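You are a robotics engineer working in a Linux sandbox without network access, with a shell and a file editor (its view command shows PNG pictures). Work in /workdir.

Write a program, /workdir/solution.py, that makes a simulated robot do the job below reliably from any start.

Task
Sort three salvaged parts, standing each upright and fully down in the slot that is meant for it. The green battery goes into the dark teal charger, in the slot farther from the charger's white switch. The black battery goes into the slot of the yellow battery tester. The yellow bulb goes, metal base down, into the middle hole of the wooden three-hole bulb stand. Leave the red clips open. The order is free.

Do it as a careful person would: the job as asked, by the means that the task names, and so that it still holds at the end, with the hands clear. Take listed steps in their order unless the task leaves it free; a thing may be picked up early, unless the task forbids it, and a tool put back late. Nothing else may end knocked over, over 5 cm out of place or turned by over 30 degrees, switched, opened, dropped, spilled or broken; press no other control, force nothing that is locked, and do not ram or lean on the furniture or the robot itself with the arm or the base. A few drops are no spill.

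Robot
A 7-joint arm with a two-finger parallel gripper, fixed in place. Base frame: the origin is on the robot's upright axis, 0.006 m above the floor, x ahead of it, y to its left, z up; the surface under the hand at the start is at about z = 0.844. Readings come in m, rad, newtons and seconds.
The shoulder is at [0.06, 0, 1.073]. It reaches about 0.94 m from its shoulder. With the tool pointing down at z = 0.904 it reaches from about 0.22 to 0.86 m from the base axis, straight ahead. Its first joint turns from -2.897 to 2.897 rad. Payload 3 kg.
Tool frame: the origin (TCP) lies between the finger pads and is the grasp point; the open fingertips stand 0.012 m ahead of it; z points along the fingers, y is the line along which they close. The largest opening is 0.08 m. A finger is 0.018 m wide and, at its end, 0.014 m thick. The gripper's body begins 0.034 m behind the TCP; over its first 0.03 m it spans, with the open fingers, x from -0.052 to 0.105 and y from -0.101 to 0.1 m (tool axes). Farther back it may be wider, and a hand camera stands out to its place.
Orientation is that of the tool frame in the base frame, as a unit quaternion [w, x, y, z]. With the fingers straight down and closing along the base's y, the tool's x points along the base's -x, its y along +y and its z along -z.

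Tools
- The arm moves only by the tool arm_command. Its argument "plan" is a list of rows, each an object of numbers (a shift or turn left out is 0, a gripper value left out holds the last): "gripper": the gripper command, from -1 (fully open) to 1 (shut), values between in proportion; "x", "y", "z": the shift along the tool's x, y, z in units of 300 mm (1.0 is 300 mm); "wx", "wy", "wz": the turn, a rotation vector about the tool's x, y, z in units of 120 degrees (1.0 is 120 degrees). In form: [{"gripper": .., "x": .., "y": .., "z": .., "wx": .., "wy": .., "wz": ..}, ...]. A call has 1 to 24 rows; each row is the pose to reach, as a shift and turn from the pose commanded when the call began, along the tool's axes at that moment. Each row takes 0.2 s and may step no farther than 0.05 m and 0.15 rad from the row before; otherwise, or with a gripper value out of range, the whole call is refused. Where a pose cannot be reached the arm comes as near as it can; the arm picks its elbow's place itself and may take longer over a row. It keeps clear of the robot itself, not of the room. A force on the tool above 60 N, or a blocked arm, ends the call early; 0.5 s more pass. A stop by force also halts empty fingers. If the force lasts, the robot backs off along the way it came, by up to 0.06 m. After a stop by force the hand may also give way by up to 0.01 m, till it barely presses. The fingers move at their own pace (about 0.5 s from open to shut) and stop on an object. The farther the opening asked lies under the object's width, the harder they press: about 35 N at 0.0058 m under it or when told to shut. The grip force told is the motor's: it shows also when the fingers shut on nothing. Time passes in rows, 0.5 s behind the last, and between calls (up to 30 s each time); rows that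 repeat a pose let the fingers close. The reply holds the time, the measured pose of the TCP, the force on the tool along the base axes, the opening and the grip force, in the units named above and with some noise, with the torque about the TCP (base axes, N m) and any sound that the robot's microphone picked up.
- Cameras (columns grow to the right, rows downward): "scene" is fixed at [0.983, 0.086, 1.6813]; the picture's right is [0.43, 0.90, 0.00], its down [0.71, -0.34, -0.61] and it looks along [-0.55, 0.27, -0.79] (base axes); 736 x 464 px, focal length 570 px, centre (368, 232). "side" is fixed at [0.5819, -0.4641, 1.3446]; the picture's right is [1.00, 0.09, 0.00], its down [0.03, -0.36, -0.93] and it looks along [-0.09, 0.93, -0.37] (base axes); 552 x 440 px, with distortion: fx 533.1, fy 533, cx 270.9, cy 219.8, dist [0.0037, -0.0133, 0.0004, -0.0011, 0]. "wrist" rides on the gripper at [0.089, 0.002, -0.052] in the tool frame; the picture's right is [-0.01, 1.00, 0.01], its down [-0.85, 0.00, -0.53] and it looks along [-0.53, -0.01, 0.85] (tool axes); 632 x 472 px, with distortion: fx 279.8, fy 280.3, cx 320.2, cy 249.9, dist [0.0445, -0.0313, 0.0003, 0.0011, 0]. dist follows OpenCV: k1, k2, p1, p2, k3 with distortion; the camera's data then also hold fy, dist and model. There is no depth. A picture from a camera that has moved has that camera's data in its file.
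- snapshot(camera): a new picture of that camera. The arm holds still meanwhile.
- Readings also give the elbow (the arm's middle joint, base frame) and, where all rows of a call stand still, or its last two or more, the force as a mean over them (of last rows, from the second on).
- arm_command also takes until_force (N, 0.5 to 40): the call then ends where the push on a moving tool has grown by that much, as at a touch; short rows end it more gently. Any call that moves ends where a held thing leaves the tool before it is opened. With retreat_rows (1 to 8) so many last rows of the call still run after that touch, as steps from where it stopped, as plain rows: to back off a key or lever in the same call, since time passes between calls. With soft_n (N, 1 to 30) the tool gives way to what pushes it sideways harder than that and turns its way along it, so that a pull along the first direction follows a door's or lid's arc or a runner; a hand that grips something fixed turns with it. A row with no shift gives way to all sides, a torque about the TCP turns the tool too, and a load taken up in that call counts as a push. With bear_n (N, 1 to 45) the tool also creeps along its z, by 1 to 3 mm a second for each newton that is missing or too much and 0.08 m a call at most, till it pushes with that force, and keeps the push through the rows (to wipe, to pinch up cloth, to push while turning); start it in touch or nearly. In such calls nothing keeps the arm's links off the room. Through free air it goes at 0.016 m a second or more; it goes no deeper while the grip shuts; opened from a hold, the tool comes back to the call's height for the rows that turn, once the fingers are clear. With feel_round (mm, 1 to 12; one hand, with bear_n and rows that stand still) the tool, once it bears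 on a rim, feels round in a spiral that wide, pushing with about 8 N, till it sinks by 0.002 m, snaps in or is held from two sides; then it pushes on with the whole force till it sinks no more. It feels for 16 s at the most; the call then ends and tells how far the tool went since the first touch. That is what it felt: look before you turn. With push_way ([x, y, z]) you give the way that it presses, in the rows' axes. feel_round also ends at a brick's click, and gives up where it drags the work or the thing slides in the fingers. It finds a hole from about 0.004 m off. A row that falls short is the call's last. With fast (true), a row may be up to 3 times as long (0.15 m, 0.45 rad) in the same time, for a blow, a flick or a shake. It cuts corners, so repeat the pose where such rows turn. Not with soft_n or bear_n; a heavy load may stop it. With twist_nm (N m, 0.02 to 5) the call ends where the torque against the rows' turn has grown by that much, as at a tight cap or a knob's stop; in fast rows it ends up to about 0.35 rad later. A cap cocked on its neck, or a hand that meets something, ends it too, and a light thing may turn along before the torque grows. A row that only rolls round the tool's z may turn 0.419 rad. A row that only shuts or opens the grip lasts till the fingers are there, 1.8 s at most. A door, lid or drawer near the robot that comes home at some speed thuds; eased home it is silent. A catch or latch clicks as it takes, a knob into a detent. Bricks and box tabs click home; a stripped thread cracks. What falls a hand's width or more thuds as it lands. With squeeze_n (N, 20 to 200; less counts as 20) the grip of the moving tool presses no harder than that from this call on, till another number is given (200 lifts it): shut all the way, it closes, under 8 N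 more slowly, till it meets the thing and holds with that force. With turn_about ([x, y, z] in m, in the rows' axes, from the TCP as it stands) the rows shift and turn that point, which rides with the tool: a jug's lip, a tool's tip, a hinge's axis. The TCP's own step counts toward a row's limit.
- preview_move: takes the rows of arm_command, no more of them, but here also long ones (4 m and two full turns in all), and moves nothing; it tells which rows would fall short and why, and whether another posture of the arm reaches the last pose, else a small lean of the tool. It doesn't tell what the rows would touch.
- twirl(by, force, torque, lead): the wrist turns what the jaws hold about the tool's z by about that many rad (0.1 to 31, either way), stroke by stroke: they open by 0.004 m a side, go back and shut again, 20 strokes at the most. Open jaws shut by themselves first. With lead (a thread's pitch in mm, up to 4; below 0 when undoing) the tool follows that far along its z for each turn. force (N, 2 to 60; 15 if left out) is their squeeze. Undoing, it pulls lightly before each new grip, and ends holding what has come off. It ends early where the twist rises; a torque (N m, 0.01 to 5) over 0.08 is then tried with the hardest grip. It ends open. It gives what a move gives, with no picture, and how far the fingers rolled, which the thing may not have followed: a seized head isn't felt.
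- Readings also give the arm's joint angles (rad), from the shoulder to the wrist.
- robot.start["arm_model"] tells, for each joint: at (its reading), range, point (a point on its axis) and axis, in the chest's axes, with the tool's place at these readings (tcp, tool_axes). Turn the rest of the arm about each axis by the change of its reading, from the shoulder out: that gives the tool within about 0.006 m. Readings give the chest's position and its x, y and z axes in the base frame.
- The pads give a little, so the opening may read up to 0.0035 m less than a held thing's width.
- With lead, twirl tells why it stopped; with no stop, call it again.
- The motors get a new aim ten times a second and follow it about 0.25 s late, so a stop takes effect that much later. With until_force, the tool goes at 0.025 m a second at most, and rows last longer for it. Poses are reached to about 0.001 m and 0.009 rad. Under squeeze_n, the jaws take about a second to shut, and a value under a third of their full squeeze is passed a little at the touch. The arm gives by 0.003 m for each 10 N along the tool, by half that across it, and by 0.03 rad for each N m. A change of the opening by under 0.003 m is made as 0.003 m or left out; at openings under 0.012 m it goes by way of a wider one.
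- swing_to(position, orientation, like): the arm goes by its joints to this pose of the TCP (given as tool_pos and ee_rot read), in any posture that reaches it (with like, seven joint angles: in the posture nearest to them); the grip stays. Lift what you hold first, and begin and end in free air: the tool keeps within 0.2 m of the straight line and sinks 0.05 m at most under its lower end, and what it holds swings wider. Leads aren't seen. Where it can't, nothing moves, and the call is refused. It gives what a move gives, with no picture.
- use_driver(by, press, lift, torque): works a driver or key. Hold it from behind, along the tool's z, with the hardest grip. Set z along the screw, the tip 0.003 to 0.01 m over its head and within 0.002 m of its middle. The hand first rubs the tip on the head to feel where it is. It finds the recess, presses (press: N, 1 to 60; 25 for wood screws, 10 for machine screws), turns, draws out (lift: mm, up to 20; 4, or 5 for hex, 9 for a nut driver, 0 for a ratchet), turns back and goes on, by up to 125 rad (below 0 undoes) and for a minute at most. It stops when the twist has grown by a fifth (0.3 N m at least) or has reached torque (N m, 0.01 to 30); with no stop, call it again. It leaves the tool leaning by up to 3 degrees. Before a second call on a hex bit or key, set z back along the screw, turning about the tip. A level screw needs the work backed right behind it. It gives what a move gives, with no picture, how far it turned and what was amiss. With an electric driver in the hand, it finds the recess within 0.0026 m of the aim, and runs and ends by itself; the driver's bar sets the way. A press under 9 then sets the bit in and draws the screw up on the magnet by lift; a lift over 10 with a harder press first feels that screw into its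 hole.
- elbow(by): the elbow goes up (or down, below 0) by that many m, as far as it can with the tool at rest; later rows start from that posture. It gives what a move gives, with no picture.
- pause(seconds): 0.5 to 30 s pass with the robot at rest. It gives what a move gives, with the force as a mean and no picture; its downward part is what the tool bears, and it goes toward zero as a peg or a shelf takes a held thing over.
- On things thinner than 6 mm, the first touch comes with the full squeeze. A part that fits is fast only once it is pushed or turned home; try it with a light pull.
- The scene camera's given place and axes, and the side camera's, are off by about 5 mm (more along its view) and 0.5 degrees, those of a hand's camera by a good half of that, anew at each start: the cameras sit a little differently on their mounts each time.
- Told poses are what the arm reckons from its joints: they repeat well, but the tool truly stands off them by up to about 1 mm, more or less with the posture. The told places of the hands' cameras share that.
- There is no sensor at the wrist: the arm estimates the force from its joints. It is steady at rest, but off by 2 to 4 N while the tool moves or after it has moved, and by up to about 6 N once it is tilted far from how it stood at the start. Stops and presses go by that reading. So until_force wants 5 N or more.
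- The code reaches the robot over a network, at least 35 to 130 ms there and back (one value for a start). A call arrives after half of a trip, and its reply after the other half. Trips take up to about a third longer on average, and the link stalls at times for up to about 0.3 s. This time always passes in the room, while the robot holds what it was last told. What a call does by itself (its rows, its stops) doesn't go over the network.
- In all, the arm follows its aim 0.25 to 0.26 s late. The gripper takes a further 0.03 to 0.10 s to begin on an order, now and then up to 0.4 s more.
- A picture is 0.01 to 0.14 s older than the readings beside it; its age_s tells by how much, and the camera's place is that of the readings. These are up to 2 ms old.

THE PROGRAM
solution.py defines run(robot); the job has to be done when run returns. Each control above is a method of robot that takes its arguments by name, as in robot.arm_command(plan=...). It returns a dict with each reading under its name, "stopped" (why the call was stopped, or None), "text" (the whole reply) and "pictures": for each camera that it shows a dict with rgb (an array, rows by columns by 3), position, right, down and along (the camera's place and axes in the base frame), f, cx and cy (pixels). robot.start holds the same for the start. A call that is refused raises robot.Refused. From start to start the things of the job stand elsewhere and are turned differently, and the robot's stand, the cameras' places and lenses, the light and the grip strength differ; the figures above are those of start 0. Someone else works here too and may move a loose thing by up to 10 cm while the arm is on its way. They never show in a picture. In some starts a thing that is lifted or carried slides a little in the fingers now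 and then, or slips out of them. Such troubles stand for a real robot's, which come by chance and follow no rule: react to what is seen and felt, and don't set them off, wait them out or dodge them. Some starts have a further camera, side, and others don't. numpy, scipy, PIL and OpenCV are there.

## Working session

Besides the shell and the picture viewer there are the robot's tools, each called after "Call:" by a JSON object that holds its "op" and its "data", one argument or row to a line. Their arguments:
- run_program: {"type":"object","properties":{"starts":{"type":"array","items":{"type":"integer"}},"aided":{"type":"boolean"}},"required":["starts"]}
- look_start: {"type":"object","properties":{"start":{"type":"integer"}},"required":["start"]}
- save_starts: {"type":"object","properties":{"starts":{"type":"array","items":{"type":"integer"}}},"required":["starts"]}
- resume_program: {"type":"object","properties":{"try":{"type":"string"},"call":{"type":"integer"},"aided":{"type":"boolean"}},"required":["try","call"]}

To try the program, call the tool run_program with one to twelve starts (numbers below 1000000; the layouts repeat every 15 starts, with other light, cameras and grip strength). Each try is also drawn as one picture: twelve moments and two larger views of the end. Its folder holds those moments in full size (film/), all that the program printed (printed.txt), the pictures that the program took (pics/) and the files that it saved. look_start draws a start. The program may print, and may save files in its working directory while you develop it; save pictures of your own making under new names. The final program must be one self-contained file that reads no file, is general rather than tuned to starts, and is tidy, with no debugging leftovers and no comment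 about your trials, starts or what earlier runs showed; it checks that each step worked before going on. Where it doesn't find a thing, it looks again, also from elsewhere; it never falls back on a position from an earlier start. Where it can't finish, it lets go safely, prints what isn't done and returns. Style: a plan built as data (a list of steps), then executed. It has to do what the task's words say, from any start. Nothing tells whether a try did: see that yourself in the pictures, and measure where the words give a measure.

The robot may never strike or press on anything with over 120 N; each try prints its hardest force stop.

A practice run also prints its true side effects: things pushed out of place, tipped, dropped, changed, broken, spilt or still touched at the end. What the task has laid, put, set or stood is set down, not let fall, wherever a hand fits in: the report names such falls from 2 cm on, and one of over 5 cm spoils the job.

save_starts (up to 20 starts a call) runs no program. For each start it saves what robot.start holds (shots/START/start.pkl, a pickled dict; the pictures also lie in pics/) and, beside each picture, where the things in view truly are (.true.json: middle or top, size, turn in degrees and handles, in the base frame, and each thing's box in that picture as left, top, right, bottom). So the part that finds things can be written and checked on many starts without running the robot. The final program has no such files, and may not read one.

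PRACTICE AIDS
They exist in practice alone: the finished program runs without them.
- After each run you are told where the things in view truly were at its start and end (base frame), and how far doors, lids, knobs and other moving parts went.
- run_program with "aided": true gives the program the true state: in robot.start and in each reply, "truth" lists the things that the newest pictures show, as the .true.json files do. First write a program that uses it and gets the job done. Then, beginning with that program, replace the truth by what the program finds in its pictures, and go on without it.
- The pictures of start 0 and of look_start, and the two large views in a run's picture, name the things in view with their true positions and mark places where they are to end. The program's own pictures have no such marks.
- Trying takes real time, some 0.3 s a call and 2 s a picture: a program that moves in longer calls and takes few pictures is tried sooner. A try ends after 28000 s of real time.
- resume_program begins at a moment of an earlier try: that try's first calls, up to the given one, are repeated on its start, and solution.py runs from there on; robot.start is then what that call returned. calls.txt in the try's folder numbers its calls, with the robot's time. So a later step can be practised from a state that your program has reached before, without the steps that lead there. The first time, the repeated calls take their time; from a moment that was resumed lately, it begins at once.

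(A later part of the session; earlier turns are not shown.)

```bash
cd /workdir/dev && cat parts/i_worker* parts/j_plan* parts/z_log*
```

```text
# ---------------------------------------------------------------- the steps of the job

Grip = namedtuple("Grip", "pitch roll yaw")
LIFT = 0.033


class Worker:
    """The steps of which the plan is made; each checks its outcome and raises Trouble if it is bad."""

    def __init__(self, robot):
        self.bench = Bench()
        self.mover = Mover(robot, self.bench)
        self.arm, self.kinematics = self.mover.arm, self.mover.kinematics
        scene = View(robot.start["pictures"]["scene"]).camera
        self.ahead = self.mover.outward(scene.p + scene.R[:, 2] * (self.bench.table - scene.p[2]) / scene.R[2, 2])
        self.centre = self.kinematics.shoulder + 0.55 * heading(self.ahead)
        self.finger_fits = []
        self.grip = self.pick = self.held = self.in_hand = self.taken_from = None
        self.rim_touches = Counter()

    # ------------------------------------------------------------ finding

    def look_around(self, spread):
        return [self.mover.overview(self.ahead + angle) for angle in (spread, 0, -spread)] + [self.mover.snap_scene()]

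    def guesses(self, name):
        """Where to look for a thing: where it was last seen, then where ever wider searches show it."""
        if name in self.bench.poses:
            yield self.bench.poses[name]
        for spread in (0.35, 0.7):
            yield from self.bench.candidates(name, self.look_around(spread), self.centre, 0.55)

    def find(self, name, looks):
        """Looks at a thing from two sides or more and measures its place."""
        for guess in self.guesses(name):
            for turned in (0.0, 0.4):
                views = [self.mover.look(name, guess, side + turned, *rest) for side, *rest in looks]
                places = self.bench.candidates(name, views, guess.p, 0.13)
                fit = next(filter(None, (self.bench.measure(name, views, place) for place in places)), None)
                if fit:
                    self.bench.poses[name] = fit.pose
                    return fit
                places = self.bench.candidates(name, views[-1:], guess.p, 0.13)
                if not places:
                    break
                guess = places[0]
        raise Trouble(f"the {name} was not found")

    def survey(self):
        """Finds everything roughly, and from its fingers how the wrist camera sits."""
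        views = self.look_around(0.35)
        self.finger_fits = [Fit(partial(finger_edges, side), Pose(np.zeros(3), np.eye(3)), np.zeros(6), views[:-1], rides=True)
                            for side in (1, -1)]
        adjust(self.finger_fits, (35, 10, 3, 0), self.bench.mount)
        note("mount", self.bench.mount.amounts * Mount.SLACK * 1e3, np.array([f.support() for f in self.finger_fits]))
        for name in THINGS:
            for place in self.bench.candidates(name, views, self.centre, 0.55)[:1]:
                self.bench.poses[name] = place
        if "charger" in self.bench.poses:
            self.bench.wall = placed(WALL_BODY, self.bench.poses["charger"])

    def calibrate(self):
        """Measures the wrist camera's place and the table's height, with the tester as a gauge."""
        gauge = self.find("tester", [(-0.9, 0.5, np.pi), (1.2, 0.5, -np.pi / 2), (0.0, 0.1, -0.3)])
        for fit in self.finger_fits:
            fit.views = fit.views + gauge.views
        adjust(self.finger_fits + [gauge], (6, 2, 0, 0), self.bench.mount)
        note("mount", self.bench.mount.amounts * Mount.SLACK * 1e3, np.array([f.support() for f in self.finger_fits + [gauge]]), FIT=("tester", gauge))
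        self.bench.poses["tester"] = gauge.pose
        self.bench.table = gauge.pose.p[2] - TESTER_HEIGHT

    def find_wall(self):
        self.find_holder(None, "charger")
        self.bench.wall = placed(WALL_BODY, self.bench.poses["charger"])

    def find_holder(self, part, holder):
        self.find(holder, [(0.9, 0.4), (-0.9, 0.4)])

    def find_part(self, part, holder):
        self.find(part, [(0.7, 0.6), (-0.7, 0.6)])

    def still_there(self, name, view, tolerance):
        known = self.bench.poses[name]
        fit = self.bench.measure(name, [view], known, reaches=(5, 2, 0))
        return fit is not None and apart(fit.pose.p[:2], known.p[:2]) < tolerance

    # ------------------------------------------------------------ choosing the grip

    def seat(self, part, holder):
        """Where the part's origin lies when it is fully down."""
        return self.bench.poses[holder].p - PARTS[part].foot * UP

    def back_of(self, holder):
        """The direction of the holder's far side."""
        pose = self.bench.poses[holder]
        flipped = holder == "bulb stand" and pose.R[:, 1] @ heading(self.mover.outward(pose.p)) < 0
        return bearing(pose.R[:, 1]) + np.pi * flipped

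    def merit(self, room, part, pose):
        """How freely the hand can come to a pose, lift from it and back out of it; 0 where it cannot."""
        poses = [pose, shifted(pose, LIFT * UP), shifted(pose, -0.03 * pose.R[:, 2]), shifted(pose, -0.07 * pose.R[:, 2])]
        gap = min(room.hand_gap(each, PARTS[part].opening) for each in poses)
        joints = self.kinematics.posture(pose) if gap > 0.001 else None
        if joints is None:
            return 0.0
        postures = [self.kinematics.inverse(each, joints) for each in poses]
        if any(posture is None or np.abs(posture - joints).max() > 0.7 for posture in postures):
            return 0.0
        links = min(room.links_gap(self.kinematics, posture) for posture in postures)
        strain = max(map(self.kinematics.strain, postures))
        return np.sqrt(ramp(gap, 0.001, 0.015) * ramp(links, 0.005, 0.025)) * np.exp(-1.5 * strain)

    def best_yaw(self, part, origin, handy, pitch, roll):
        """The best of the hand's poses round a part that stands at the origin, with its merit and yaw."""
        room, best = self.bench.room(without=part), (0.0, None, None)
        for turned in sorted(np.radians(np.arange(-180, 180, 7.5)), key=abs):
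            share = 1 - 0.1 * abs(turned)
            if share < best[0]:
                break
            axes = hand_axes(handy + turned, pitch, roll)
            pose = Pose(origin - axes @ PARTS[part].in_hand, axes)
            best = max(best, (share * self.merit(room, part, pose), pose, handy + turned), key=lambda option: option[0])
        return best

    def choose_grip(self, part, holder):
        """Chooses a lean of the hand that leaves room both where the part is and where it goes."""
        origin, back, best = self.bench.poses[part].p, self.back_of(holder), 0.0
        for pitch, roll, square in np.radians(PARTS[part].grips):
            at_put, _, yaw = self.best_yaw(part, self.seat(part, holder), back + square, pitch, roll)
            if at_put > best:
                at_pick, pick, _ = self.best_yaw(part, origin, self.mover.outward(origin) + square - 0.2, pitch, roll)
                if at_put * at_pick > best:
                    best, self.grip, self.pick = at_put * at_pick, Grip(pitch, roll, yaw - back), pick
        if not best:
            raise Trouble(f"there is no room for the hand round the {part} or the {holder}")
        note("grip", np.degrees(self.grip), round(best, 2), "pick yaw %.0f" % np.degrees(wrapped(bearing(self.pick.R[:, 0]) - self.mover.outward(origin))))

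    # ------------------------------------------------------------ handling

    def hold(self, part, in_hand):
        self.held, self.in_hand = part, in_hand
        self.mover.load = placed(THINGS[part].body, in_hand) if part else NO_SPHERES

    def grasp(self, part, holder):
        """Comes to the part, sees that it is still there and closes the fingers on it."""
        self.arm.fingers(PARTS[part].opening)
        above = shifted(self.pick, -0.07 * self.pick.R[:, 2])
        self.mover.travel(above, self.kinematics.inverse(above, self.kinematics.posture(self.pick)))
        if not self.still_there(part, self.mover.snap(), 0.005):
            raise PartLost("it has been moved")
        self.mover.line(self.pick, step=0.01, until_force=10)
        if not self.still_there(part, self.mover.snap(), 0.003):
            raise PartLost("it has been moved")
        self.arm.fingers(0)
        if abs(self.arm.opening - PARTS[part].width) > 0.004:
            raise PartLost("the fingers did not close on it")
        self.taken_from = self.bench.poses.pop(part)
        in_hand = compose(invert(self.arm.pose), self.taken_from)
        self.hold(part, Pose(in_hand.p * [1, 0, 1], in_hand.R @ turn(UP * bearing(self.pick.R[:, 0]))))

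    def lift(self, part, holder):
        self.mover.line(shifted(self.pick, LIFT * UP), step=0.008)
        self.mover.line(shifted(self.arm.aim, -0.05 * self.pick.R[:, 2]), step=0.015)

    def measure_in_hand(self, view):
        """Sees how far the part has slid or turned between the fingers."""
        fits = [Fit(THINGS[self.held].edges, self.in_hand, PARTS[self.held].play, [view], rides=True, weight=0.5)
                for _ in range(9)]
        for fit, (slid, turned) in zip(fits, itertools.product((0, -1, 1), repeat=2)):
            fit.move(np.array([0, 0, slid, 0, 1.5 * turned]))
            adjust([fit], (10, 4, 1, 0))
        fit = max(fits, key=lambda fit: fit.support() - 0.02 * np.linalg.norm(fit.amounts))
        note("in hand", (fit.amounts * fit.slack[:5] * 1e3).round(1), "support %.2f" % fit.support(), FIT=(self.held, fit))
        if fit.support() > Bench.ENOUGH_SUPPORT:
            self.hold(self.held, fit.pose)

    def upright_at(self, origin, axes):
        """The hand's pose, near the given axes, at which the held part stands upright at the origin."""
        axes = axes_along(axes @ self.in_hand.R[:, 2]).T @ axes
        return Pose(origin - axes @ self.in_hand.p, axes)

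    def put_pose(self, part, holder):
        pitch, roll, yaw = self.grip
        return self.upright_at(self.seat(part, holder), hand_axes(self.back_of(holder) + yaw, pitch, roll))

    def carry(self, part, holder):
        """Brings the part to where the camera sees both it and the slot, and checks both."""
        for _ in range(3):
            put = self.put_pose(part, holder)
            poses = [shifted(put, turn(UP * bearing(put.R[:, 0])) @ shift) for shift in PARTS[part].stand_offs]
            self.mover.travel(min(poses, key=lambda pose: round(self.kinematics.strain(self.kinematics.posture(pose)), 1)))
            view = self.mover.snap()
            self.measure_in_hand(view)
            if self.still_there(holder, view, 0.002):
                return
            self.find_holder(part, holder)
        raise Trouble(f"the {holder} does not stay where it was")

    def insert(self, part, holder):
        """Lowers the part by touch, and pushes it on where its seat is tight."""
        put = self.put_pose(part, holder)
        around = [0.0025 * heading(angle) for angle in np.arange(6) * np.pi / 3] if self.rim_touches[part] else []
        self.mover.line(shifted(put, (COLLAR_HEIGHT + 0.015) * UP), step=0.015)
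        for aside in [np.zeros(3)] + around:
            if aside.any():
                self.mover.line(shifted(put, (self.arm.aim.p[2] - put.p[2]) * UP + aside))
            self.arm.feel(shifted(put, aside - 0.012 * UP), 7)
            self.mover.check(None)
            short = self.arm.pose.p[2] - put.p[2]
            note("short %.1f" % (short * 1e3), self.arm.force, self.arm.joints.round(2), SNAP=(part, holder))
            if short < 0.013:
                if short > 0.0015:
                    self.arm.press_down(put.p[2] + 0.0005, PARTS[part].push)
                return
            self.mover.line(shifted(self.arm.aim, 0.006 * UP))
        self.rim_touches[part] += 1
        self.mover.line(shifted(put, (COLLAR_HEIGHT + 0.015) * UP))
        self.back_out(0.04)
        raise Trouble("it met the rim of the slot")

    def back_out(self, distance=0.07):
        self.arm.line(shifted(self.arm.aim, -distance * self.arm.aim.R[:, 2]), step=0.015)

    def release(self, part, holder):
        self.bench.poses[part] = Pose(compose(self.arm.pose, self.in_hand).p, np.eye(3))
        self.hold(None, None)
        self.arm.fingers(PARTS[part].width + 0.014)
        self.back_out()

    def height_over_seat(self, part, holder):
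        seat = Pose(self.seat(part, holder), np.eye(3))
        for sides in ((1.2, -1.2), (0.6, -0.6)):
            fit = self.bench.measure(part, [self.mover.look(part, seat, side, 0.6) for side in sides], seat, (8, 3, 0, 0))
            if fit and apart(fit.pose.p[:2], seat.p[:2]) < 0.01:
                self.bench.poses[part] = fit.pose
                return fit.pose.p[2] - seat.p[2]
        raise PartLost("it is not in its slot")

    def inspect(self, part, holder):
        """Sees that the part stands in its slot; where it stands proud, the shut fingertips press it home."""
        height = self.height_over_seat(part, holder)
        note("height %.1f" % (height * 1e3))
        if height < 0.002:
            return
        pitch, roll, yaw = self.grip
        axes = hand_axes(self.back_of(holder) + yaw, pitch, roll)
        top = Pose(self.bench.poses[part].p + PARTS[part].top * UP - axes @ [-0.004, 0, 0.011], axes)
        self.arm.fingers(0)
        self.mover.travel(shifted(top, 0.01 * UP - 0.06 * axes[:, 2]))
        self.mover.line(shifted(top, 0.01 * UP), step=0.015)
        if self.arm.feel(shifted(top, -0.015 * UP), 7):
            self.arm.press_down(self.arm.pose.p[2] - height - 0.003, PARTS[part].push)
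        self.back_out()
        self.arm.fingers(PARTS[part].opening)
        if self.height_over_seat(part, holder) > 0.003:
            raise Trouble("it does not go fully down")

    def clear_hand(self, part=None, holder=None):
        """Puts a part that is still held back where it came from, and takes the hand out from among the things."""
        part = self.held
        if part and self.arm.opening > PARTS[part].width / 2:
            back = self.upright_at(self.taken_from.p, self.pick.R)
            if apart(self.arm.pose.p, back.p) > 0.045:
                self.mover.travel(shifted(back, LIFT * UP - 0.05 * back.R[:, 2]))
                self.mover.line(shifted(back, LIFT * UP), step=0.015)
            self.arm.feel(shifted(back, -0.012 * UP), 7)
            self.release(part, None)
        elif part:
            self.bench.poses[part] = self.taken_from
            self.hold(None, None)
            self.back_out()
            self.arm.fingers(PARTS[part].opening)
        elif self.bench.room().hand_gap(self.arm.pose, self.arm.opening) < 0.015:
            self.arm.fingers(self.arm.opening + 0.014)
            self.back_out()


# ---------------------------------------------------------------- the plan

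Step = namedtuple("Step", "goal action arguments fallback")
SORTING = [("green battery", "charger"), ("black battery", "tester"), ("yellow bulb", "bulb stand")]
# Each action, and the action from which to go on when it fails.
PREPARING = [(Worker.survey, Worker.survey),
             (Worker.calibrate, Worker.survey),
             (Worker.find_wall, Worker.survey)]
HANDLING = [(Worker.clear_hand, Worker.clear_hand),
            (Worker.find_holder, Worker.clear_hand),
            (Worker.find_part, Worker.clear_hand),
            (Worker.choose_grip, Worker.clear_hand),
            (Worker.grasp, Worker.clear_hand),
            (Worker.lift, Worker.clear_hand),
            (Worker.carry, Worker.carry),
            (Worker.insert, Worker.carry),
            (Worker.release, Worker.inspect),
            (Worker.inspect, Worker.inspect)]
ATTEMPTS = 4


def build_plan():
    plan = [Step("surveying the bench", action, (), fallback) for action, fallback in PREPARING]
    for part, holder in SORTING:
        plan += [Step(f"standing the {part} in the {holder}", action, (part, holder), fallback)
                 for action, fallback in HANDLING]
    return plan


def run(robot):
    worker, plan = Worker(robot), build_plan()
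    index, failures = 0, Counter()
    while index < len(plan):
        step = plan[index]
        try:
            note("STEP", step.action.__name__, step.arguments)
            step.action(worker, *step.arguments)
            index += 1
        except Trouble as trouble:
            note("TROUBLE", trouble, SNAP=())
            failures[step.goal] += 1
            own = {other.action: k for k, other in enumerate(plan) if other.goal == step.goal}
            if failures[step.goal] < ATTEMPTS:
                print(f"Trying again: {step.goal}, as {trouble}.")
                index = own[Worker.clear_hand if isinstance(trouble, PartLost) else step.fallback]
            else:
                print(f"Not done: {step.goal}, as {trouble}.")
                worker.clear_hand()
                index = max(own.values()) + 1


import pickle, time, traceback
np.set_printoptions(precision=3, suppress=True, linewidth=200, legacy="1.25")
_run = run
_NAMES = {"charger": "left charger slot", "tester": "battery tester slot", "bulb stand": "middle bulb stand hole",
          "green battery": "rechargeable battery", "black battery": "alkaline battery", "yellow bulb": "light bulb"}


class _Spy:
    def __init__(self, robot):
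        self._r = robot; self.start = robot.start; self.Refused = robot.Refused; self.log = [("start", {}, robot.start)]; self.truth = []
    def __getattr__(self, name):
        def call(**kw):
            try: r = getattr(self._r, name)(**kw)
            except self.Refused as e:
                note("REFUSED", e, [l for l in self.log if "tool_pos" in l[2]][-1][2]["joint angles"], np.round(kw.get("like", 0), 2)); raise
            self.log.append((name, kw, r))
            if name == "snapshot": self.truth = r.get("truth", [])
            return r
        return call


def _true(name, near):
    c = [(np.array(t.get("centre") or t["top"]), t) for t in _spy.truth if t["name"] == _NAMES[name]]
    return min(c, key=lambda c: apart(c[0], near)) if c else (None, None)


_lines, _fits = [], []
def note(*a, FIT=None, SNAP=None):
    a = list(a)
    if FIT:
        name, fit = FIT; P = fit.pose_in(fit.views[-1])
        c = P.p + P.R[:, 2] * (-.023 if name == "yellow bulb" else -.0168 if name in PARTS else 0)
        t, raw = _true(name, c)
        if t is not None: a += ["ERR", ((c - t) * 1e3).round(1)]
        for v, pts, nrm, found, trust in fit.sights:
            Q = fit.pose_in(v); u = v.project(pts @ Q.R.T + Q.p)
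            k = next(i for i, l in enumerate(_spy.log) for p in l[2].get("pictures", {}).values() if p["rgb"].shape == v.rgb.shape and np.array_equal(p["rgb"][::40], v.rgb[::40]))
            _fits.append((len(_spy.log) - 1, name, k, u, (np.abs((u * nrm).sum(1) - found) < 1.0) & (trust > .1)))
    if SNAP is not None and "truth" in _spy.start:
        _spy.snapshot(camera="wrist")
        if SNAP:
            (p, raw), (h, _) = (_true(n, [l for l in _spy.log if "tool_pos" in l[2]][-1][2]["tool_pos"]) for n in SNAP)
            if p is not None and h is not None: a += ["TRUE OFFSET", ((p - h) * 1e3).round(), "tilt", raw["tilt"]]
    _lines.append("[%d] " % (len(_spy.log) - 1) + " ".join(str(x) for x in a))


def run(robot):
    global _spy
    _spy = _Spy(robot)
    t = time.process_time()
    try:
        _run(_spy)
    finally:
        for n, kw, r in _spy.log:
            for p in r.get("pictures", {}).values():
                p["rgb"] = cv2.imencode(".png", p["rgb"])[1]
        pickle.dump(_spy.log, open("log.pkl", "wb"))
        pickle.dump(_fits, open("fits.pkl", "wb"))
        open("notes.txt", "w").write("\n".join(_lines) + "\ncpu %.1f\n" % (time.process_time() - t))
```

Call:
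{"op": "run_program", "data": {
  "starts": [0,5,6,9],
  "aided": true
}}

```text
start 0: the program ran to its end; ended at 190 s after 128 calls; force stops 0; side effects: none; picture: runs/010_start0/film.png
truly, at the start (base frame, m): rechargeable battery middle [0.437, 0.399, 0.873], turned -157.0 degrees; left charger slot top [0.54, 0.675, 0.878], turned -40.0 degrees; alkaline battery middle [0.448, 0.493, 0.873], turned -30.0 degrees; battery tester slot top [0.507, 0.186, 0.872], turned -46.0 degrees; light bulb middle [0.833, 0.427, 0.937], turned -40.0 degrees; middle bulb stand hole top [0.6, 0.318, 0.856], turned -53.0 degrees; battery tray middle [0.407, 0.465, 0.854], turned -24.0 degrees; light bulb middle [0.56, 0.37, 0.909], turned -53.0 degrees; used battery box middle [0.41, 0.608, 0.88], turned -40.0 degrees; battery tester clip middle [0.523, 0.201, 0.94], turned to 100.0 degrees (shut 0.0, open 100.0); battery tester button middle [0.453, 0.134, 0.875], slid to -0.0 (shut 0.0, open 0.003); light bulb middle [0.64, 0.265, 0.909], turned -53.0 degrees; left charger clip middle [0.553, 0.692, 0.946], turned to 100.0 degrees (shut 0.0, open 100.0); battery tester middle [0.481, 0.161, 0.883], turned -46.0 degrees; right charger clip middle [0.584, 0.666, 0.946], turned to 100.0 degrees (shut 0.0, open 100.0); bulb stand middle [0.6, 0.318, 0.861], turned -53.0 degrees
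truly, at the end (base frame, m): rechargeable battery middle [0.538, 0.674, 0.904], turned -138.0 degrees; left charger slot top [0.539, 0.675, 0.878], turned -40.0 degrees; alkaline battery middle [0.506, 0.186, 0.898], turned -43.0 degrees; battery tester slot top [0.505, 0.186, 0.872], turned -46.0 degrees; light bulb middle [0.6, 0.317, 0.909], turned 137.0 degrees; middle bulb stand hole top [0.6, 0.318, 0.856], turned -53.0 degrees; light bulb middle [0.56, 0.37, 0.909], turned -53.0 degrees; battery tester clip middle [0.521, 0.201, 0.94], turned to 100.0 degrees (shut 0.0, open 100.0); bulb stand middle [0.6, 0.318, 0.861], turned -53.0 degrees; battery tray middle [0.407, 0.465, 0.854], turned -24.0 degrees; light bulb middle [0.64, 0.265, 0.909], turned -53.0 degrees; battery tester middle [0.48, 0.161, 0.883], turned -46.0 degrees; battery tester button middle [0.451, 0.133, 0.875], slid to -0.0 (shut 0.0, open 0.003); used battery box middle [0.41, 0.608, 0.88], turned -40.0 degrees; battery charger switch middle [0.607, 0.607, 0.885], turned to -12.0 degrees (shut -12.0, open 12.0); battery charger middle [0.561, 0.631, 0.886], turned -40.0 degrees
truly, parts that move: battery tester clip turns from 0 (shut) to 100 (open) degrees: 100 at the start, 100 to 100 on the way, 100 at the end; battery tester button slides from 0 (shut) to 3 (open) mm: -0 at the start, -0 to -0 on the way, -0 at the end; left charger clip turns from 0 (shut) to 100 (open) degrees: 100 at the start, 100 to 100 on the way, 100 at the end; right charger clip turns from 0 (shut) to 100 (open) degrees: 100 at the start, 100 to 100 on the way, 100 at the end; battery charger switch turns from -12 (shut) to 12 (open) degrees: -12 at the start, -12 to -12 on the way, -12 at the end; blue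 cabinet drawer in the fifth row and first col slides from 0 (shut) to 95 (open) mm: 0 at the start, 0 to 0 on the way, 0 at the end; bulb tester switch turns from -12 (shut) to 12 (open) degrees: -12 at the start, -12 to -12 on the way, -12 at the end; blue cabinet drawer in the fifth row and third col slides from 0 (shut) to 95 (open) mm: 0 at the start, 0 to 0 on the way, 0 at the end

start 5: the program ran to its end; ended at 174 s after 101 calls; force stops 0; side effects: none; picture: runs/010_start5/film.png
truly, at the start (base frame, m): rechargeable battery middle [0.489, -0.308, 0.886], turned -58.0 degrees; left charger slot top [0.689, -0.529, 0.89], turned -137.0 degrees; alkaline battery middle [0.524, -0.252, 0.886], turned -169.0 degrees; battery tester slot top [0.226, -0.413, 0.884], turned -124.0 degrees; light bulb middle [0.405, -0.79, 0.949], turned -137.0 degrees; middle bulb stand hole top [0.337, -0.539, 0.868], turned -140.0 degrees; battery tester clip middle [0.243, -0.425, 0.953], turned to 100.0 degrees (shut 0.0, open 100.0); battery tester button middle [0.163, -0.37, 0.887], slid to -0.0 (shut 0.0, open 0.003); battery tester middle [0.196, -0.393, 0.895], turned -124.0 degrees; light bulb middle [0.388, -0.496, 0.921], turned -140.0 degrees; light bulb middle [0.286, -0.581, 0.921], turned -140.0 degrees; bulb stand middle [0.337, -0.539, 0.873], turned -140.0 degrees; battery tray middle [0.504, -0.353, 0.866], turned -131.0 degrees; game disc middle [0.156, -0.666, 0.878], turned -137.0 degrees
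truly, at the end (base frame, m): rechargeable battery middle [0.689, -0.53, 0.916], turned -45.0 degrees; left charger slot top [0.689, -0.529, 0.89], turned -137.0 degrees; alkaline battery middle [0.524, -0.252, 0.886], turned -169.0 degrees; battery tester slot top [0.226, -0.413, 0.884], turned -124.0 degrees; light bulb middle [0.337, -0.538, 0.921], turned 41.0 degrees; middle bulb stand hole top [0.337, -0.539, 0.868], turned -140.0 degrees; light bulb middle [0.388, -0.496, 0.921], turned -140.0 degrees; battery tester clip middle [0.243, -0.425, 0.953], turned to 100.0 degrees (shut 0.0, open 100.0); bulb stand middle [0.337, -0.539, 0.873], turned -140.0 degrees; battery tray middle [0.504, -0.353, 0.866], turned -131.0 degrees; light bulb middle [0.286, -0.581, 0.921], turned -140.0 degrees; battery tester middle [0.196, -0.393, 0.895], turned -124.0 degrees; battery tester button middle [0.163, -0.37, 0.887], slid to -0.0 (shut 0.0, open 0.003); used battery box middle [0.638, -0.393, 0.892], turned -137.0 degrees; battery charger switch middle [0.614, -0.587, 0.897], turned to -12.0 degrees (shut -12.0, open 12.0); battery charger middle [0.642, -0.545, 0.898], turned -137.0 degrees
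truly, parts that move: battery tester clip turns from 0 (shut) to 100 (open) degrees: 100 at the start, 100 to 100 on the way, 100 at the end; battery tester button slides from 0 (shut) to 3 (open) mm: -0 at the start, -0 to -0 on the way, -0 at the end; right charger clip turns from 0 (shut) to 100 (open) degrees: 100 at the start, 100 to 100 on the way, 100 at the end; left charger clip turns from 0 (shut) to 100 (open) degrees: 100 at the start, 100 to 100 on the way, 100 at the end; battery charger switch turns from -12 (shut) to 12 (open) degrees: -12 at the start, -12 to -12 on the way, -12 at the end; blue cabinet drawer in the fifth row and first col slides from 0 (shut) to 95 (open) mm: 0 at the start, 0 to 0 on the way, 0 at the end; bulb tester switch turns from -12 (shut) to 12 (open) degrees: -12 at the start, -12 to -12 on the way, -12 at the end; blue cabinet drawer in the fifth row and fifth col slides from 0 (shut) to 95 (open) mm: 0 at the start, 0 to 0 on the way, 0 at the end
Trying again: standing the black battery in the tester, as there is no place from which to see the black battery.
Trying again: standing the black battery in the tester, as there is no place from which to see the black battery.
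Trying again: standing the black battery in the tester, as there is no place from which to see the black battery.
Not done: standing the black battery in the tester, as there is no place from which to see the black battery.

start 6: the program ran to its end; ended at 209 s after 113 calls; force stops 0; side effects: none; picture: runs/010_start6/film.png
truly, at the start (base frame, m): rechargeable battery middle [0.621, 0.237, 0.876], turned 73.0 degrees; left charger slot top [0.857, 0.325, 0.881], turned -88.0 degrees; alkaline battery middle [0.559, 0.332, 0.876], turned 104.0 degrees; battery tester slot top [0.449, 0.037, 0.875], turned -81.0 degrees; light bulb middle [0.868, -0.06, 0.94], turned -88.0 degrees; middle bulb stand hole top [0.617, 0.044, 0.858], turned -71.0 degrees
truly, at the end (base frame, m): rechargeable battery middle [0.858, 0.325, 0.906], turned 102.0 degrees; left charger slot top [0.857, 0.325, 0.881], turned -88.0 degrees; alkaline battery middle [0.449, 0.037, 0.9], turned 90.0 degrees; battery tester slot top [0.449, 0.037, 0.875], turned -81.0 degrees; light bulb middle [0.617, 0.044, 0.912], turned -61.0 degrees; middle bulb stand hole top [0.617, 0.044, 0.858], turned -71.0 degrees; light bulb middle [0.596, 0.107, 0.912], turned -71.0 degrees; battery tester clip middle [0.47, 0.04, 0.943], turned to 100.0 degrees (shut 0.0, open 100.0); bulb stand middle [0.617, 0.044, 0.864], turned -71.0 degrees; light bulb middle [0.638, -0.018, 0.912], turned -71.0 degrees; battery tester middle [0.413, 0.031, 0.886], turned -81.0 degrees; battery tray middle [0.6, 0.292, 0.857], turned -80.0 degrees; battery tester button middle [0.374, 0.025, 0.878], slid to -0.0 (shut 0.0, open 0.003); top left bench drawer middle [0.585, 0.182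, 0.681], slid to 0.0 (shut 0.0, open 0.56); used battery box middle [0.72, 0.376, 0.883], turned -88.0 degrees; game disc middle [0.612, -0.168, 0.869], turned -88.0 degrees
truly, parts that move: battery tester clip turns from 0 (shut) to 100 (open) degrees: 100 at the start, 100 to 100 on the way, 100 at the end; battery tester button slides from 0 (shut) to 3 (open) mm: -0 at the start, -0 to -0 on the way, -0 at the end; top left bench drawer slides from 0 (shut) to 560 (open) mm: 0 at the start, 0 to 0 on the way, 0 at the end; right charger clip turns from 0 (shut) to 100 (open) degrees: 100 at the start, 100 to 100 on the way, 100 at the end; battery charger switch turns from -12 (shut) to 12 (open) degrees: -12 at the start, -12 to -12 on the way, -12 at the end; left charger clip turns from 0 (shut) to 100 (open) degrees: 100 at the start, 100 to 100 on the way, 100 at the end; blue cabinet drawer in the fifth row and first col slides from 0 (shut) to 95 (open) mm: 0 at the start, 0 to 0 on the way, 0 at the end; blue cabinet drawer in the fifth row and second co slides from 0 (shut) to 95 (open) mm: 0 at the start, 0 to 0 on the way, 0 at the end
Trying again: surveying the bench, as there is no place from which to see the tester.

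start 9: the program ran to its end; ended at 184 s after 104 calls; force stops 0; side effects: none; picture: runs/010_start9/film.png
truly, at the start (base frame, m): rechargeable battery middle [0.442, 0.438, 0.888], turned 24.0 degrees; left charger slot top [0.643, 0.6, 0.893], turned -51.0 degrees; alkaline battery middle [0.516, 0.395, 0.888], turned -47.0 degrees; battery tester slot top [0.51, 0.137, 0.887], turned -37.0 degrees; light bulb middle [0.887, 0.303, 0.952], turned -51.0 degrees; middle bulb stand hole top [0.641, 0.238, 0.87], turned -63.0 degrees; battery tray middle [0.457, 0.417, 0.869], turned -57.0 degrees; used battery box middle [0.503, 0.557, 0.895], turned -51.0 degrees; light bulb middle [0.611, 0.297, 0.924], turned -63.0 degrees; left charger clip middle [0.659, 0.614, 0.961], turned to 100.0 degrees (shut 0.0, open 100.0); battery tester clip middle [0.523, 0.155, 0.955], turned to 100.0 degrees (shut 0.0, open 100.0); right charger clip middle [0.685, 0.583, 0.961], turned to 100.0 degrees (shut 0.0, open 100.0)
truly, at the end (base frame, m): rechargeable battery middle [0.643, 0.6, 0.918], turned 32.0 degrees; left charger slot top [0.643, 0.6, 0.893], turned -51.0 degrees; alkaline battery middle [0.51, 0.137, 0.912], turned -1.0 degrees; battery tester slot top [0.51, 0.137, 0.887], turned -37.0 degrees; light bulb middle [0.641, 0.237, 0.924], turned 132.0 degrees; middle bulb stand hole top [0.641, 0.238, 0.87], turned -63.0 degrees; light bulb middle [0.611, 0.297, 0.924], turned -63.0 degrees; battery tester clip middle [0.523, 0.155, 0.955], turned to 100.0 degrees (shut 0.0, open 100.0); bulb stand middle [0.641, 0.238, 0.876], turned -63.0 degrees; battery tray middle [0.457, 0.417, 0.869], turned -57.0 degrees; light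 bulb middle [0.67, 0.179, 0.924], turned -63.0 degrees; battery tester middle [0.489, 0.109, 0.898], turned -37.0 degrees; battery tester button middle [0.465, 0.076, 0.89], slid to -0.0 (shut 0.0, open 0.003); used battery box middle [0.503, 0.557, 0.895], turned -51.0 degrees; battery charger switch middle [0.697, 0.522, 0.899], turned to -12.0 degrees (shut -12.0, open 12.0); battery charger middle [0.656, 0.553, 0.901], turned -51.0 degrees
truly, parts that move: left charger clip turns from 0 (shut) to 100 (open) degrees: 100 at the start, 100 to 100 on the way, 100 at the end; battery tester clip turns from 0 (shut) to 100 (open) degrees: 100 at the start, 100 to 100 on the way, 100 at the end; right charger clip turns from 0 (shut) to 100 (open) degrees: 100 at the start, 100 to 100 on the way, 100 at the end; battery tester button slides from 0 (shut) to 3 (open) mm: -0 at the start, -0 to -0 on the way, -0 at the end; top left bench drawer slides from 0 (shut) to 560 (open) mm: 0 at the start, 0 to 0 on the way, 0 at the end; battery charger switch turns from -12 (shut) to 12 (open) degrees: -12 at the start, -12 to -12 on the way, -12 at the end; blue cabinet drawer in the fifth row and first col slides from 0 (shut) to 95 (open) mm: 0 at the start, 0 to 0 on the way, 0 at the end; bulb tester switch turns from -12 (shut) to 12 (open) degrees: -12 at the start, -12 to -12 on the way, -12 at the end
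```

```bash
cd /workdir/dev && cat parts/c_view* parts/d_edges* parts/e_shapes*
```

```text
# ---------------------------------------------------------------- cameras

class View:
    """One picture with its camera; a wrist picture also knows the hand's state and its load."""

    def __init__(self, picture, tool=None, opening=None, load=NO_SPHERES):
        self.rgb = np.ascontiguousarray(picture["rgb"], dtype=np.uint8)
        self.smooth = cv2.GaussianBlur(self.rgb.astype(np.float32), (0, 0), 0.6)
        self.grain = np.percentile(np.linalg.norm(np.gradient(self.smooth[::4], axis=1), axis=2), 30)
        self.size = np.array(self.rgb.shape[1::-1])
        self.focal = np.array([picture["f"], picture.get("fy", picture["f"])])
        self.centre = np.array([picture["cx"], picture["cy"]]) - 0.5
        self.dist = np.array(picture.get("dist", np.zeros(5)), float)
        axes = np.column_stack([picture["right"], picture["down"], picture["along"]])
        self.told = self.camera = Pose(np.array(picture["position"], float), axes)
        self.tool, self.opening, self.load = tool, opening, load

    def correct(self, mount):
        """Applies a shift and a turn, both in the camera's axes, to its told place."""
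        self.camera = Pose(self.told.p + self.told.R @ mount[:3], self.told.R @ turn(mount[3:]))

    def project(self, points):
        """Pixels of points in the base frame; far off the picture where they cannot be seen."""
        local = (points - self.camera.p) @ self.camera.R
        depth = np.maximum(local[..., 2], 1e-6)
        x, y = local[..., 0] / depth, local[..., 1] / depth
        k1, k2, p1, p2, k3 = self.dist
        r2 = np.minimum(x * x + y * y, 9.0)
        radial = 1 + r2 * (k1 + r2 * (k2 + r2 * k3))
        bent = np.stack([x * radial + 2 * p1 * x * y + p2 * (r2 + 2 * x * x),
                         y * radial + 2 * p2 * x * y + p1 * (r2 + 2 * y * y)], axis=-1)
        sane = (r2 < 4.0) & (1 + r2 * (3 * k1 + r2 * (5 * k2 + r2 * 7 * k3)) > 0.6)
        return np.where(sane[..., None], bent * self.focal + self.centre, -1e3)

    def undistort(self, pixels):
        """Directions, in the camera's axes, of the rays through the pixels."""
        bent = (np.reshape(pixels, (-1, 1, 2)) - self.centre) / self.focal
        flat = cv2.undistortPointsIter(bent, np.eye(3), self.dist, None, None, (cv2.TERM_CRITERIA_COUNT, 20, 0))
        return unit(np.column_stack([flat[:, 0], np.ones(len(flat))]))

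    def colours(self, pixels):
        """The picture's colours at a table of pixels."""
        return cv2.remap(self.smooth, pixels.astype(np.float32), None, cv2.INTER_CUBIC, borderMode=cv2.BORDER_REPLICATE)

    def shows(self, pixels, border=3):
        return np.all((pixels >= border) & (pixels <= self.size - 1 - border), axis=-1)


# ---------------------------------------------------------------- fitting shapes to edges
# An edge sample is a row: point (3), direction along the edge (3), direction outward (3),
# and the change of colour to expect on the way out (3; zero where it is unknown).

ANY = np.zeros(3)
LIGHTER = unit(np.ones(3))
DARKER = -LIGHTER


def samples(points, along, outward, change):
    return np.hstack(np.broadcast_arrays(points, along, outward, change))


def straight_edge(a, b, outward, change, count):
    return samples(np.linspace(a, b, count + 2)[1:-1], unit(np.subtract(b, a)), np.array(outward, float), change)


def rectangle_edges(left, right, front, back, height, change, gap=0.004):
    corners = np.array([(left, front, height), (right, front, height), (right, back, height), (left, back, height)])
    return np.vstack([straight_edge(a, b, unit(np.cross(b - a, UP)), change, round(np.linalg.norm(b - a) / gap) - 1)
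                      for a, b in zip(corners, np.roll(corners, -1, axis=0))])


def ring_edges(centre, radius, change, count=32):
    angles = np.arange(count) * 2 * np.pi / count
    outward = np.column_stack([np.cos(angles), np.sin(angles), np.zeros(count)])
    return samples(centre + radius * outward, np.cross(UP, outward), outward, change)


def facing(edges, eye, slope=0.0):
    """Tells which samples of a ring lie where a wall of that slope faces the eye."""
    return np.sum((eye - edges[:, :3]) * (edges[:, 6:9] - slope * UP), axis=1) > 0


def outline_edges(heights, radii, slopes, eye, change=ANY):
    """The outline, as the eye sees it, of a body turned about the z axis."""
    heights, radii, slopes = np.broadcast_arrays(heights, radii, slopes)
    cosine = (radii + slopes * (eye[2] - heights)) / max(np.hypot(*eye[:2]), 1e-6)
    seen = np.abs(cosine) < 1
    half = np.arccos(cosine[seen])
    angles = bearing(eye) + np.r_[half, -half]
    heights, radii, slopes = (np.tile(v[seen], 2)[:, None] for v in (heights, radii, slopes))
    radial = np.column_stack([np.cos(angles), np.sin(angles), np.zeros(len(angles))])
    points, outward = radii * radial + heights * UP, unit(radial - slopes * UP)
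    return samples(points, unit(np.cross(outward, eye - points)), outward, change)


def lathe_edges(profile, eye, gap=0.003):
    """The outline of a body whose profile (height, radius) is made of straight pieces."""
    edges, slope_below = [], 1e6
    for low, high in zip(profile, profile[1:]):
        slope = (high[1] - low[1]) / (high[0] - low[0])
        flank = np.linspace(low, high, round(apart(low, high) / gap) + 1)[1:-1]
        ring = ring_edges(low[0] * UP, low[1], ANY, round(2 * np.pi * low[1] / gap))
        edges += [outline_edges(*flank.T, slope, eye), ring[facing(ring, eye, slope) != facing(ring, eye, slope_below)]]
        slope_below = slope
    edges = np.vstack(edges)
    on_ray = edges[:, :3] + np.linspace(-0.07, 0.07, 16)[:, None, None] * unit(eye - edges[:, :3])
    inside = np.hypot(on_ray[..., 0], on_ray[..., 1]) < np.interp(on_ray[..., 2], *profile.T, left=0, right=0) - 0.0002
    return edges[~inside.any(axis=0)]


def behind_spheres(eye, points, spheres):
    rays = points - eye
    reach = np.clip((spheres[:, :3] - eye) @ rays.T / np.sum(rays ** 2, axis=1), 0, 1)
    miss = np.linalg.norm(eye + reach[..., None] * rays - spheres[:, None, :3], axis=2)
    return np.any(miss < spheres[:, 3:], axis=0)


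def behind_hand(eye, points, tool, opening):
    """Tells which points the hand's body or fingers hide from the eye."""
    origin, rays = (eye - tool.p) @ tool.R, (points - eye) @ tool.R + 1e-12
    hidden = np.zeros(points.shape[:-1], bool)
    for box in np.delete(hand_boxes(opening), [3, 4], axis=0):
        a, b = (box[0] - 0.001 - origin) / rays, (box[1] + 0.001 - origin) / rays
        enter, leave = np.minimum(a, b).max(axis=-1), np.maximum(a, b).min(axis=-1)
        hidden |= (enter < leave) & (enter > 0) & (enter < 1)
    return hidden


class Fit:
    """A shape whose pose is fitted to the edges in some views.

    slack holds how far the pose may be off, in three shifts and three turns along the shape's
    own axes. The pose of a shape that rides with the hand is in the tool frame."""

    def __init__(self, edges, pose, slack, views, screens=NO_SPHERES, rides=False, weight=1.0):
        self.edges, self.guess, self.views, self.screens = edges, pose, views, screens
        self.slack, self.rides, self.weight = np.array(slack, float), rides, weight
        self.free = self.slack > 0
        self.pose, self.amounts, self.sights = pose, np.zeros(self.free.sum()), []

    def move(self, amounts):
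        self.amounts, change = amounts, np.zeros(6)
        change[self.free] = amounts * self.slack[self.free]
        self.pose = Pose(self.guess.p + self.guess.R @ change[:3], self.guess.R @ turn(change[3:]))

    def pose_in(self, view):
        return compose(view.tool, self.pose) if self.rides else self.pose

    def expected(self, view):
        """The visible samples, their pixels and their outward directions in the picture."""
        pose, eye = self.pose_in(view), view.camera.p
        edges = self.edges((eye - pose.p) @ pose.R, view)
        points = edges[:, :3] @ pose.R.T + pose.p
        seen = view.shows(view.project(points)) & ~behind_spheres(eye, points, self.screens)
        if not self.rides:
            seen &= ~behind_spheres(eye, points, view.load)
        if view.tool and self.free.any():
            seen &= ~behind_hand(eye, points, view.tool, view.opening)
        edges, points = edges[seen], points[seen]
        pixels = view.project(points)
        along, outward = (view.project(points + 1e-4 * edges[:, k:k + 3] @ pose.R.T) - pixels for k in (3, 6))
        normals = unit(along[:, ::-1] * [1, -1] + 1e-12)
        return edges, pixels, normals * np.where(np.sum(normals * outward, axis=1) < 0, -1, 1)[:, None]

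    def search(self, reach):
        """Finds, in each view, the edge that belongs to each sample, within reach pixels."""
        self.sights = []
        offsets = np.arange(-reach - 3, reach + 3.01, 0.5)
        for view in self.views:
            edges, pixels, normals = self.expected(view)
            if len(edges) < 8:
                continue
            colours = view.colours(pixels[:, None] + offsets[:, None] * normals[:, None])
            slope = 2 * ndimage.gaussian_filter1d(colours, 1.2, axis=1, order=1)
            change = edges[:, None, 9:]
            strength = np.where(change.any(axis=2), np.sum(slope * change, axis=2), np.linalg.norm(slope, axis=2))
            strength = np.maximum(strength, 0)
            rows = np.arange(len(edges))
            # The whole shape is slid to its best place first, so that samples agree on their edges.
            slides = np.array(list(itertools.product(np.arange(-reach, reach + 1), repeat=2)))
            slides = slides[np.linalg.norm(slides, axis=1) <= reach] @ normals.T
            scores = np.sqrt(strength)[rows, np.rint(2 * (slides - offsets[0])).astype(int)].sum(axis=1)
            away = offsets[1:-1] - slides[np.argmax(scores)][:, None]
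            before, here, after = strength[:, :-2], strength[:, 1:-1], strength[:, 2:]
            merit = here * np.exp(-away ** 2 / 6) * ((here > before) & (here >= after) & (np.abs(away) < 3))
            best = np.argmax(merit, axis=1)
            before, here, after = before[rows, best], here[rows, best], after[rows, best]
            found = offsets[best + 1] + np.clip(0.25 * (after - before) / (2 * here - before - after + 1e-9), -0.5, 0.5)
            trust = ramp(here - 2.2 * view.grain, 0.3, 5.3) * (merit[rows, best] > 0)
            self.sights.append((view, edges[:, :3], normals, np.sum(pixels * normals, axis=1) + found, trust))

    def misses(self):
        """For each view, how many pixels each sample lies off its edge, and the edge's trust."""
        for view, points, normals, found, trust in self.sights:
            pose = self.pose_in(view)
            yield np.sum(view.project(points @ pose.R.T + pose.p) * normals, axis=1) - found, trust

    def support(self):
        """The share of the samples that lie on an edge, in the view where it is least."""
        if len(self.sights) < len(self.views):
            return 0.0
        return min(np.mean((np.abs(miss) < 1.0) & (trust > 0.1)) for miss, trust in self.misses())


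def adjust(fits, reaches=(5, 2, 0, 0), mount=None):
    """Fits shapes to their views; with a mount, the wrist camera's place is fitted along."""
    movers = fits + ([mount] if mount else [])
    ends = np.cumsum([len(mover.amounts) for mover in movers])

    def residuals(amounts):
        for mover, part in zip(movers, np.split(amounts, ends)):
            mover.move(part)
        return np.concatenate([amounts] + [
            fit.weight * np.sign(miss) * np.sqrt(trust * np.log1p((miss / spread) ** 2))
            for fit in fits for miss, trust in fit.misses()])

    amounts = np.concatenate([mover.amounts for mover in movers])
    for reach in reaches:
        spread = 0.6 + 0.4 * reach
        for fit in fits:
            fit.search(reach)
        amounts = amounts + least_squares(lambda step: residuals(amounts + step), np.zeros(len(amounts)),
                                          xtol=1e-4, ftol=1e-4, max_nfev=15).x
        residuals(amounts)


class Mount:
    """How the wrist camera truly sits, against its told place."""

    SLACK = np.array([0.003, 0.003, 0.005, 0.005, 0.005, 0.005])

    def __init__(self):
        self.amounts, self.views = np.zeros(6), []

    def add(self, view):
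        self.views.append(view)
        view.correct(self.amounts * self.SLACK)
        return view

    def move(self, amounts):
        self.amounts = amounts
        for view in self.views:
            view.correct(amounts * self.SLACK)


# ---------------------------------------------------------------- what the things are like
# A holder's origin is the floor of the slot that is to be filled, with y toward its back.
# A part's origin is the point by which it is held, with z toward its top.

COLLAR_HEIGHT = 0.0218
BATTERY_RADIUS, BATTERY_FOOT, BATTERY_CAP, BATTERY_TOP, BATTERY_NUB = 0.00685, -0.042, -0.0048, 0.0062, 0.0085
GLOBE_RADIUS, BULB_FOOT = 0.0298, -0.076
BULB_PROFILE = np.array([(-70.3, 12.6), (-49.3, 13.2), (-30.7, 16.3), (-13.4, 27.1),
                         (1.9, 29.9), (20.2, 24.9), (28.4, 14.1), (30.0, 0.0)]) / 1000
HOLE_SPACING = 0.066
# Along the charger: the slot to be filled lies at 0, then comes the other slot, then the white switch.
OTHER_SLOT = 0.04
REDDER = unit(np.array([1.0, 0.0, -1.0]))


def finger_edges(side, eye, view):
    """The dark pad of one finger, in the tool frame."""
    front, rear, tip, heel = 0.0089, -0.00835, 0.0094, -0.0057
    edges = np.vstack([
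        straight_edge((front, 0.0093, heel), (front, 0.0093, tip), (0, 1, 0), LIGHTER, 10),
        straight_edge((front, 0.002, tip), (front, 0.0093, tip), (0, 0, 1), LIGHTER, 8),
        straight_edge((rear, 0.0083, heel), (front, 0.0083, heel), (0, 1, 0), LIGHTER, 10),
        straight_edge((rear, 0.001, heel), (rear, 0.0083, heel), (-1, 0, 0), LIGHTER, 8),
        straight_edge((front, 0.0142, heel), (front, 0.0142, tip), (0, 1, 0), ANY, 8)])
    edges[:, 1] += view.opening / 2
    edges[:, [1, 4, 7]] *= side
    return edges


def collar_sides(radius, eye, change):
    slanted = np.hypot(*eye[:2]) > 0.35 * eye[2]
    return outline_edges(np.linspace(0.004, 0.018, 5 if slanted else 0), radius, 0, eye, change)


def collar_edges(x, inner, outer, eye, change):
    edges = np.vstack([ring_edges(COLLAR_HEIGHT * UP, inner, LIGHTER), ring_edges(COLLAR_HEIGHT * UP, outer, change),
                       collar_sides(outer, eye - [x, 0, 0], change)])
    edges[:, 0] += x
    return edges


def charger_edges(eye, view):
    display = rectangle_edges(-0.0147, 0.0606, -0.0581, -0.0339, 0.0004, DARKER, gap=0.003)
    return np.vstack([display] + [collar_edges(x, 0.0093, 0.0116, eye, ANY) for x in (0, OTHER_SLOT)])


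def tester_edges(eye, view):
    radius = 0.0115
    top, foot = ring_edges(COLLAR_HEIGHT * UP, radius, REDDER), ring_edges(0 * UP, radius, REDDER)
    near = facing(foot, eye)
    display = rectangle_edges(-0.0311, 0.0311, -0.053, -0.0269, 0.0004, REDDER)
    return np.vstack([display, top[~near], foot[near], collar_sides(radius, eye, REDDER)])


def stand_edges(eye, view):
    board = [straight_edge((-0.09, y, -0.001), (0.09, y, -0.001), (0, np.sign(y), 0), ANY, 24) for y in (0.0373, -0.0373)]
    return np.vstack(board + [collar_edges(0, 0.0154, 0.0179, eye, DARKER)])


def battery_edges(eye, view):
    foot, cap, top = (ring_edges(height * UP, BATTERY_RADIUS, ANY) for height in (BATTERY_FOOT, BATTERY_CAP, BATTERY_TOP))
    near = facing(foot, eye)
    sides = outline_edges(np.linspace(BATTERY_FOOT + 0.003, BATTERY_TOP - 0.002, 16), BATTERY_RADIUS, 0, eye)
    return np.vstack([sides, top[near | (eye[2] > BATTERY_TOP)], cap[near], foot[near | (eye[2] < BATTERY_FOOT)]])


def bulb_edges(eye, view):
    seam = ring_edges(BULB_PROFILE[1, 0] * UP, BULB_PROFILE[1, 1], -REDDER, 40)
    seam = seam[facing(seam, eye) & ~behind_spheres(eye, seam[:, :3], BULB_BODY[-2:])]
    seam[:, 6:9] = -UP
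    return np.vstack([lathe_edges(BULB_PROFILE, eye), seam])


def clear_of_collar(part, eye, view):
    """The edges of a part that show while it stands in a collar."""
    edges = THINGS[part].edges(eye, view)
    return edges[edges[:, 2] > PARTS[part].foot + 0.028]


def clip_body(x):
    return np.vstack([slab([x - 0.004, 0.0185, 0], [0.008, 0, 0], [0, 0, 0.053], 0.0045, 0.006),
                      slab([x - 0.004, 0.0185, 0.053], [0.008, 0, 0], [0, 0.006, 0.031], 0.0045, 0.006)])


BATTERY_BODY = beads((BATTERY_FOOT + 0.006) * UP, 0.002 * UP, 0.008, 0.007)
BULB_BODY = np.vstack([beads((BULB_FOOT + 0.012) * UP, -0.03 * UP, 0.016, 0.01), [0, 0, -0.012, 0.028], [0, 0, 0, 0.0305]])
CHARGER_BODY = np.vstack([clip_body(0), clip_body(OTHER_SLOT),
                          slab([-0.025, -0.065, -0.012], [0.14, 0, 0], [0, 0.09, 0], 0.01, 0.016)])
TESTER_BODY = np.vstack([clip_body(0), slab([-0.037, -0.09, -0.012], [0.074, 0, 0], [0, 0.11, 0], 0.01, 0.016)])
STAND_BODY = np.vstack([BULB_BODY + [x, 0, -BULB_FOOT, 0] for x in (HOLE_SPACING, -HOLE_SPACING)]
                       + [slab([-0.095, -0.033, -0.008], [0.19, 0, 0], [0, 0.066, 0], 0.005, 0.016)])
RED_BOX_BODY = np.vstack([slab([-0.04, -0.033, z], [0.08, 0, 0], [0, 0.066, 0], 0.012, 0.015) for z in (0.002, -0.03)])
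# The charger stands with its back to the wall, under the front of a hanging cabinet.
WALL_BODY = np.vstack([slab([-0.3, 0.17, 0], [1.1, 0, 0], [0, 0, 0.28], 0.03, 0.045),
                       slab([-0.1, 0.05, 0.305], [0.8, 0, 0], [0, 0, 0.36], 0.028, 0.03),
                       slab([-0.1, 0.09, 0.305], [0.8, 0, 0], [0, 0.04, 0], 0.028, 0.04)])
```

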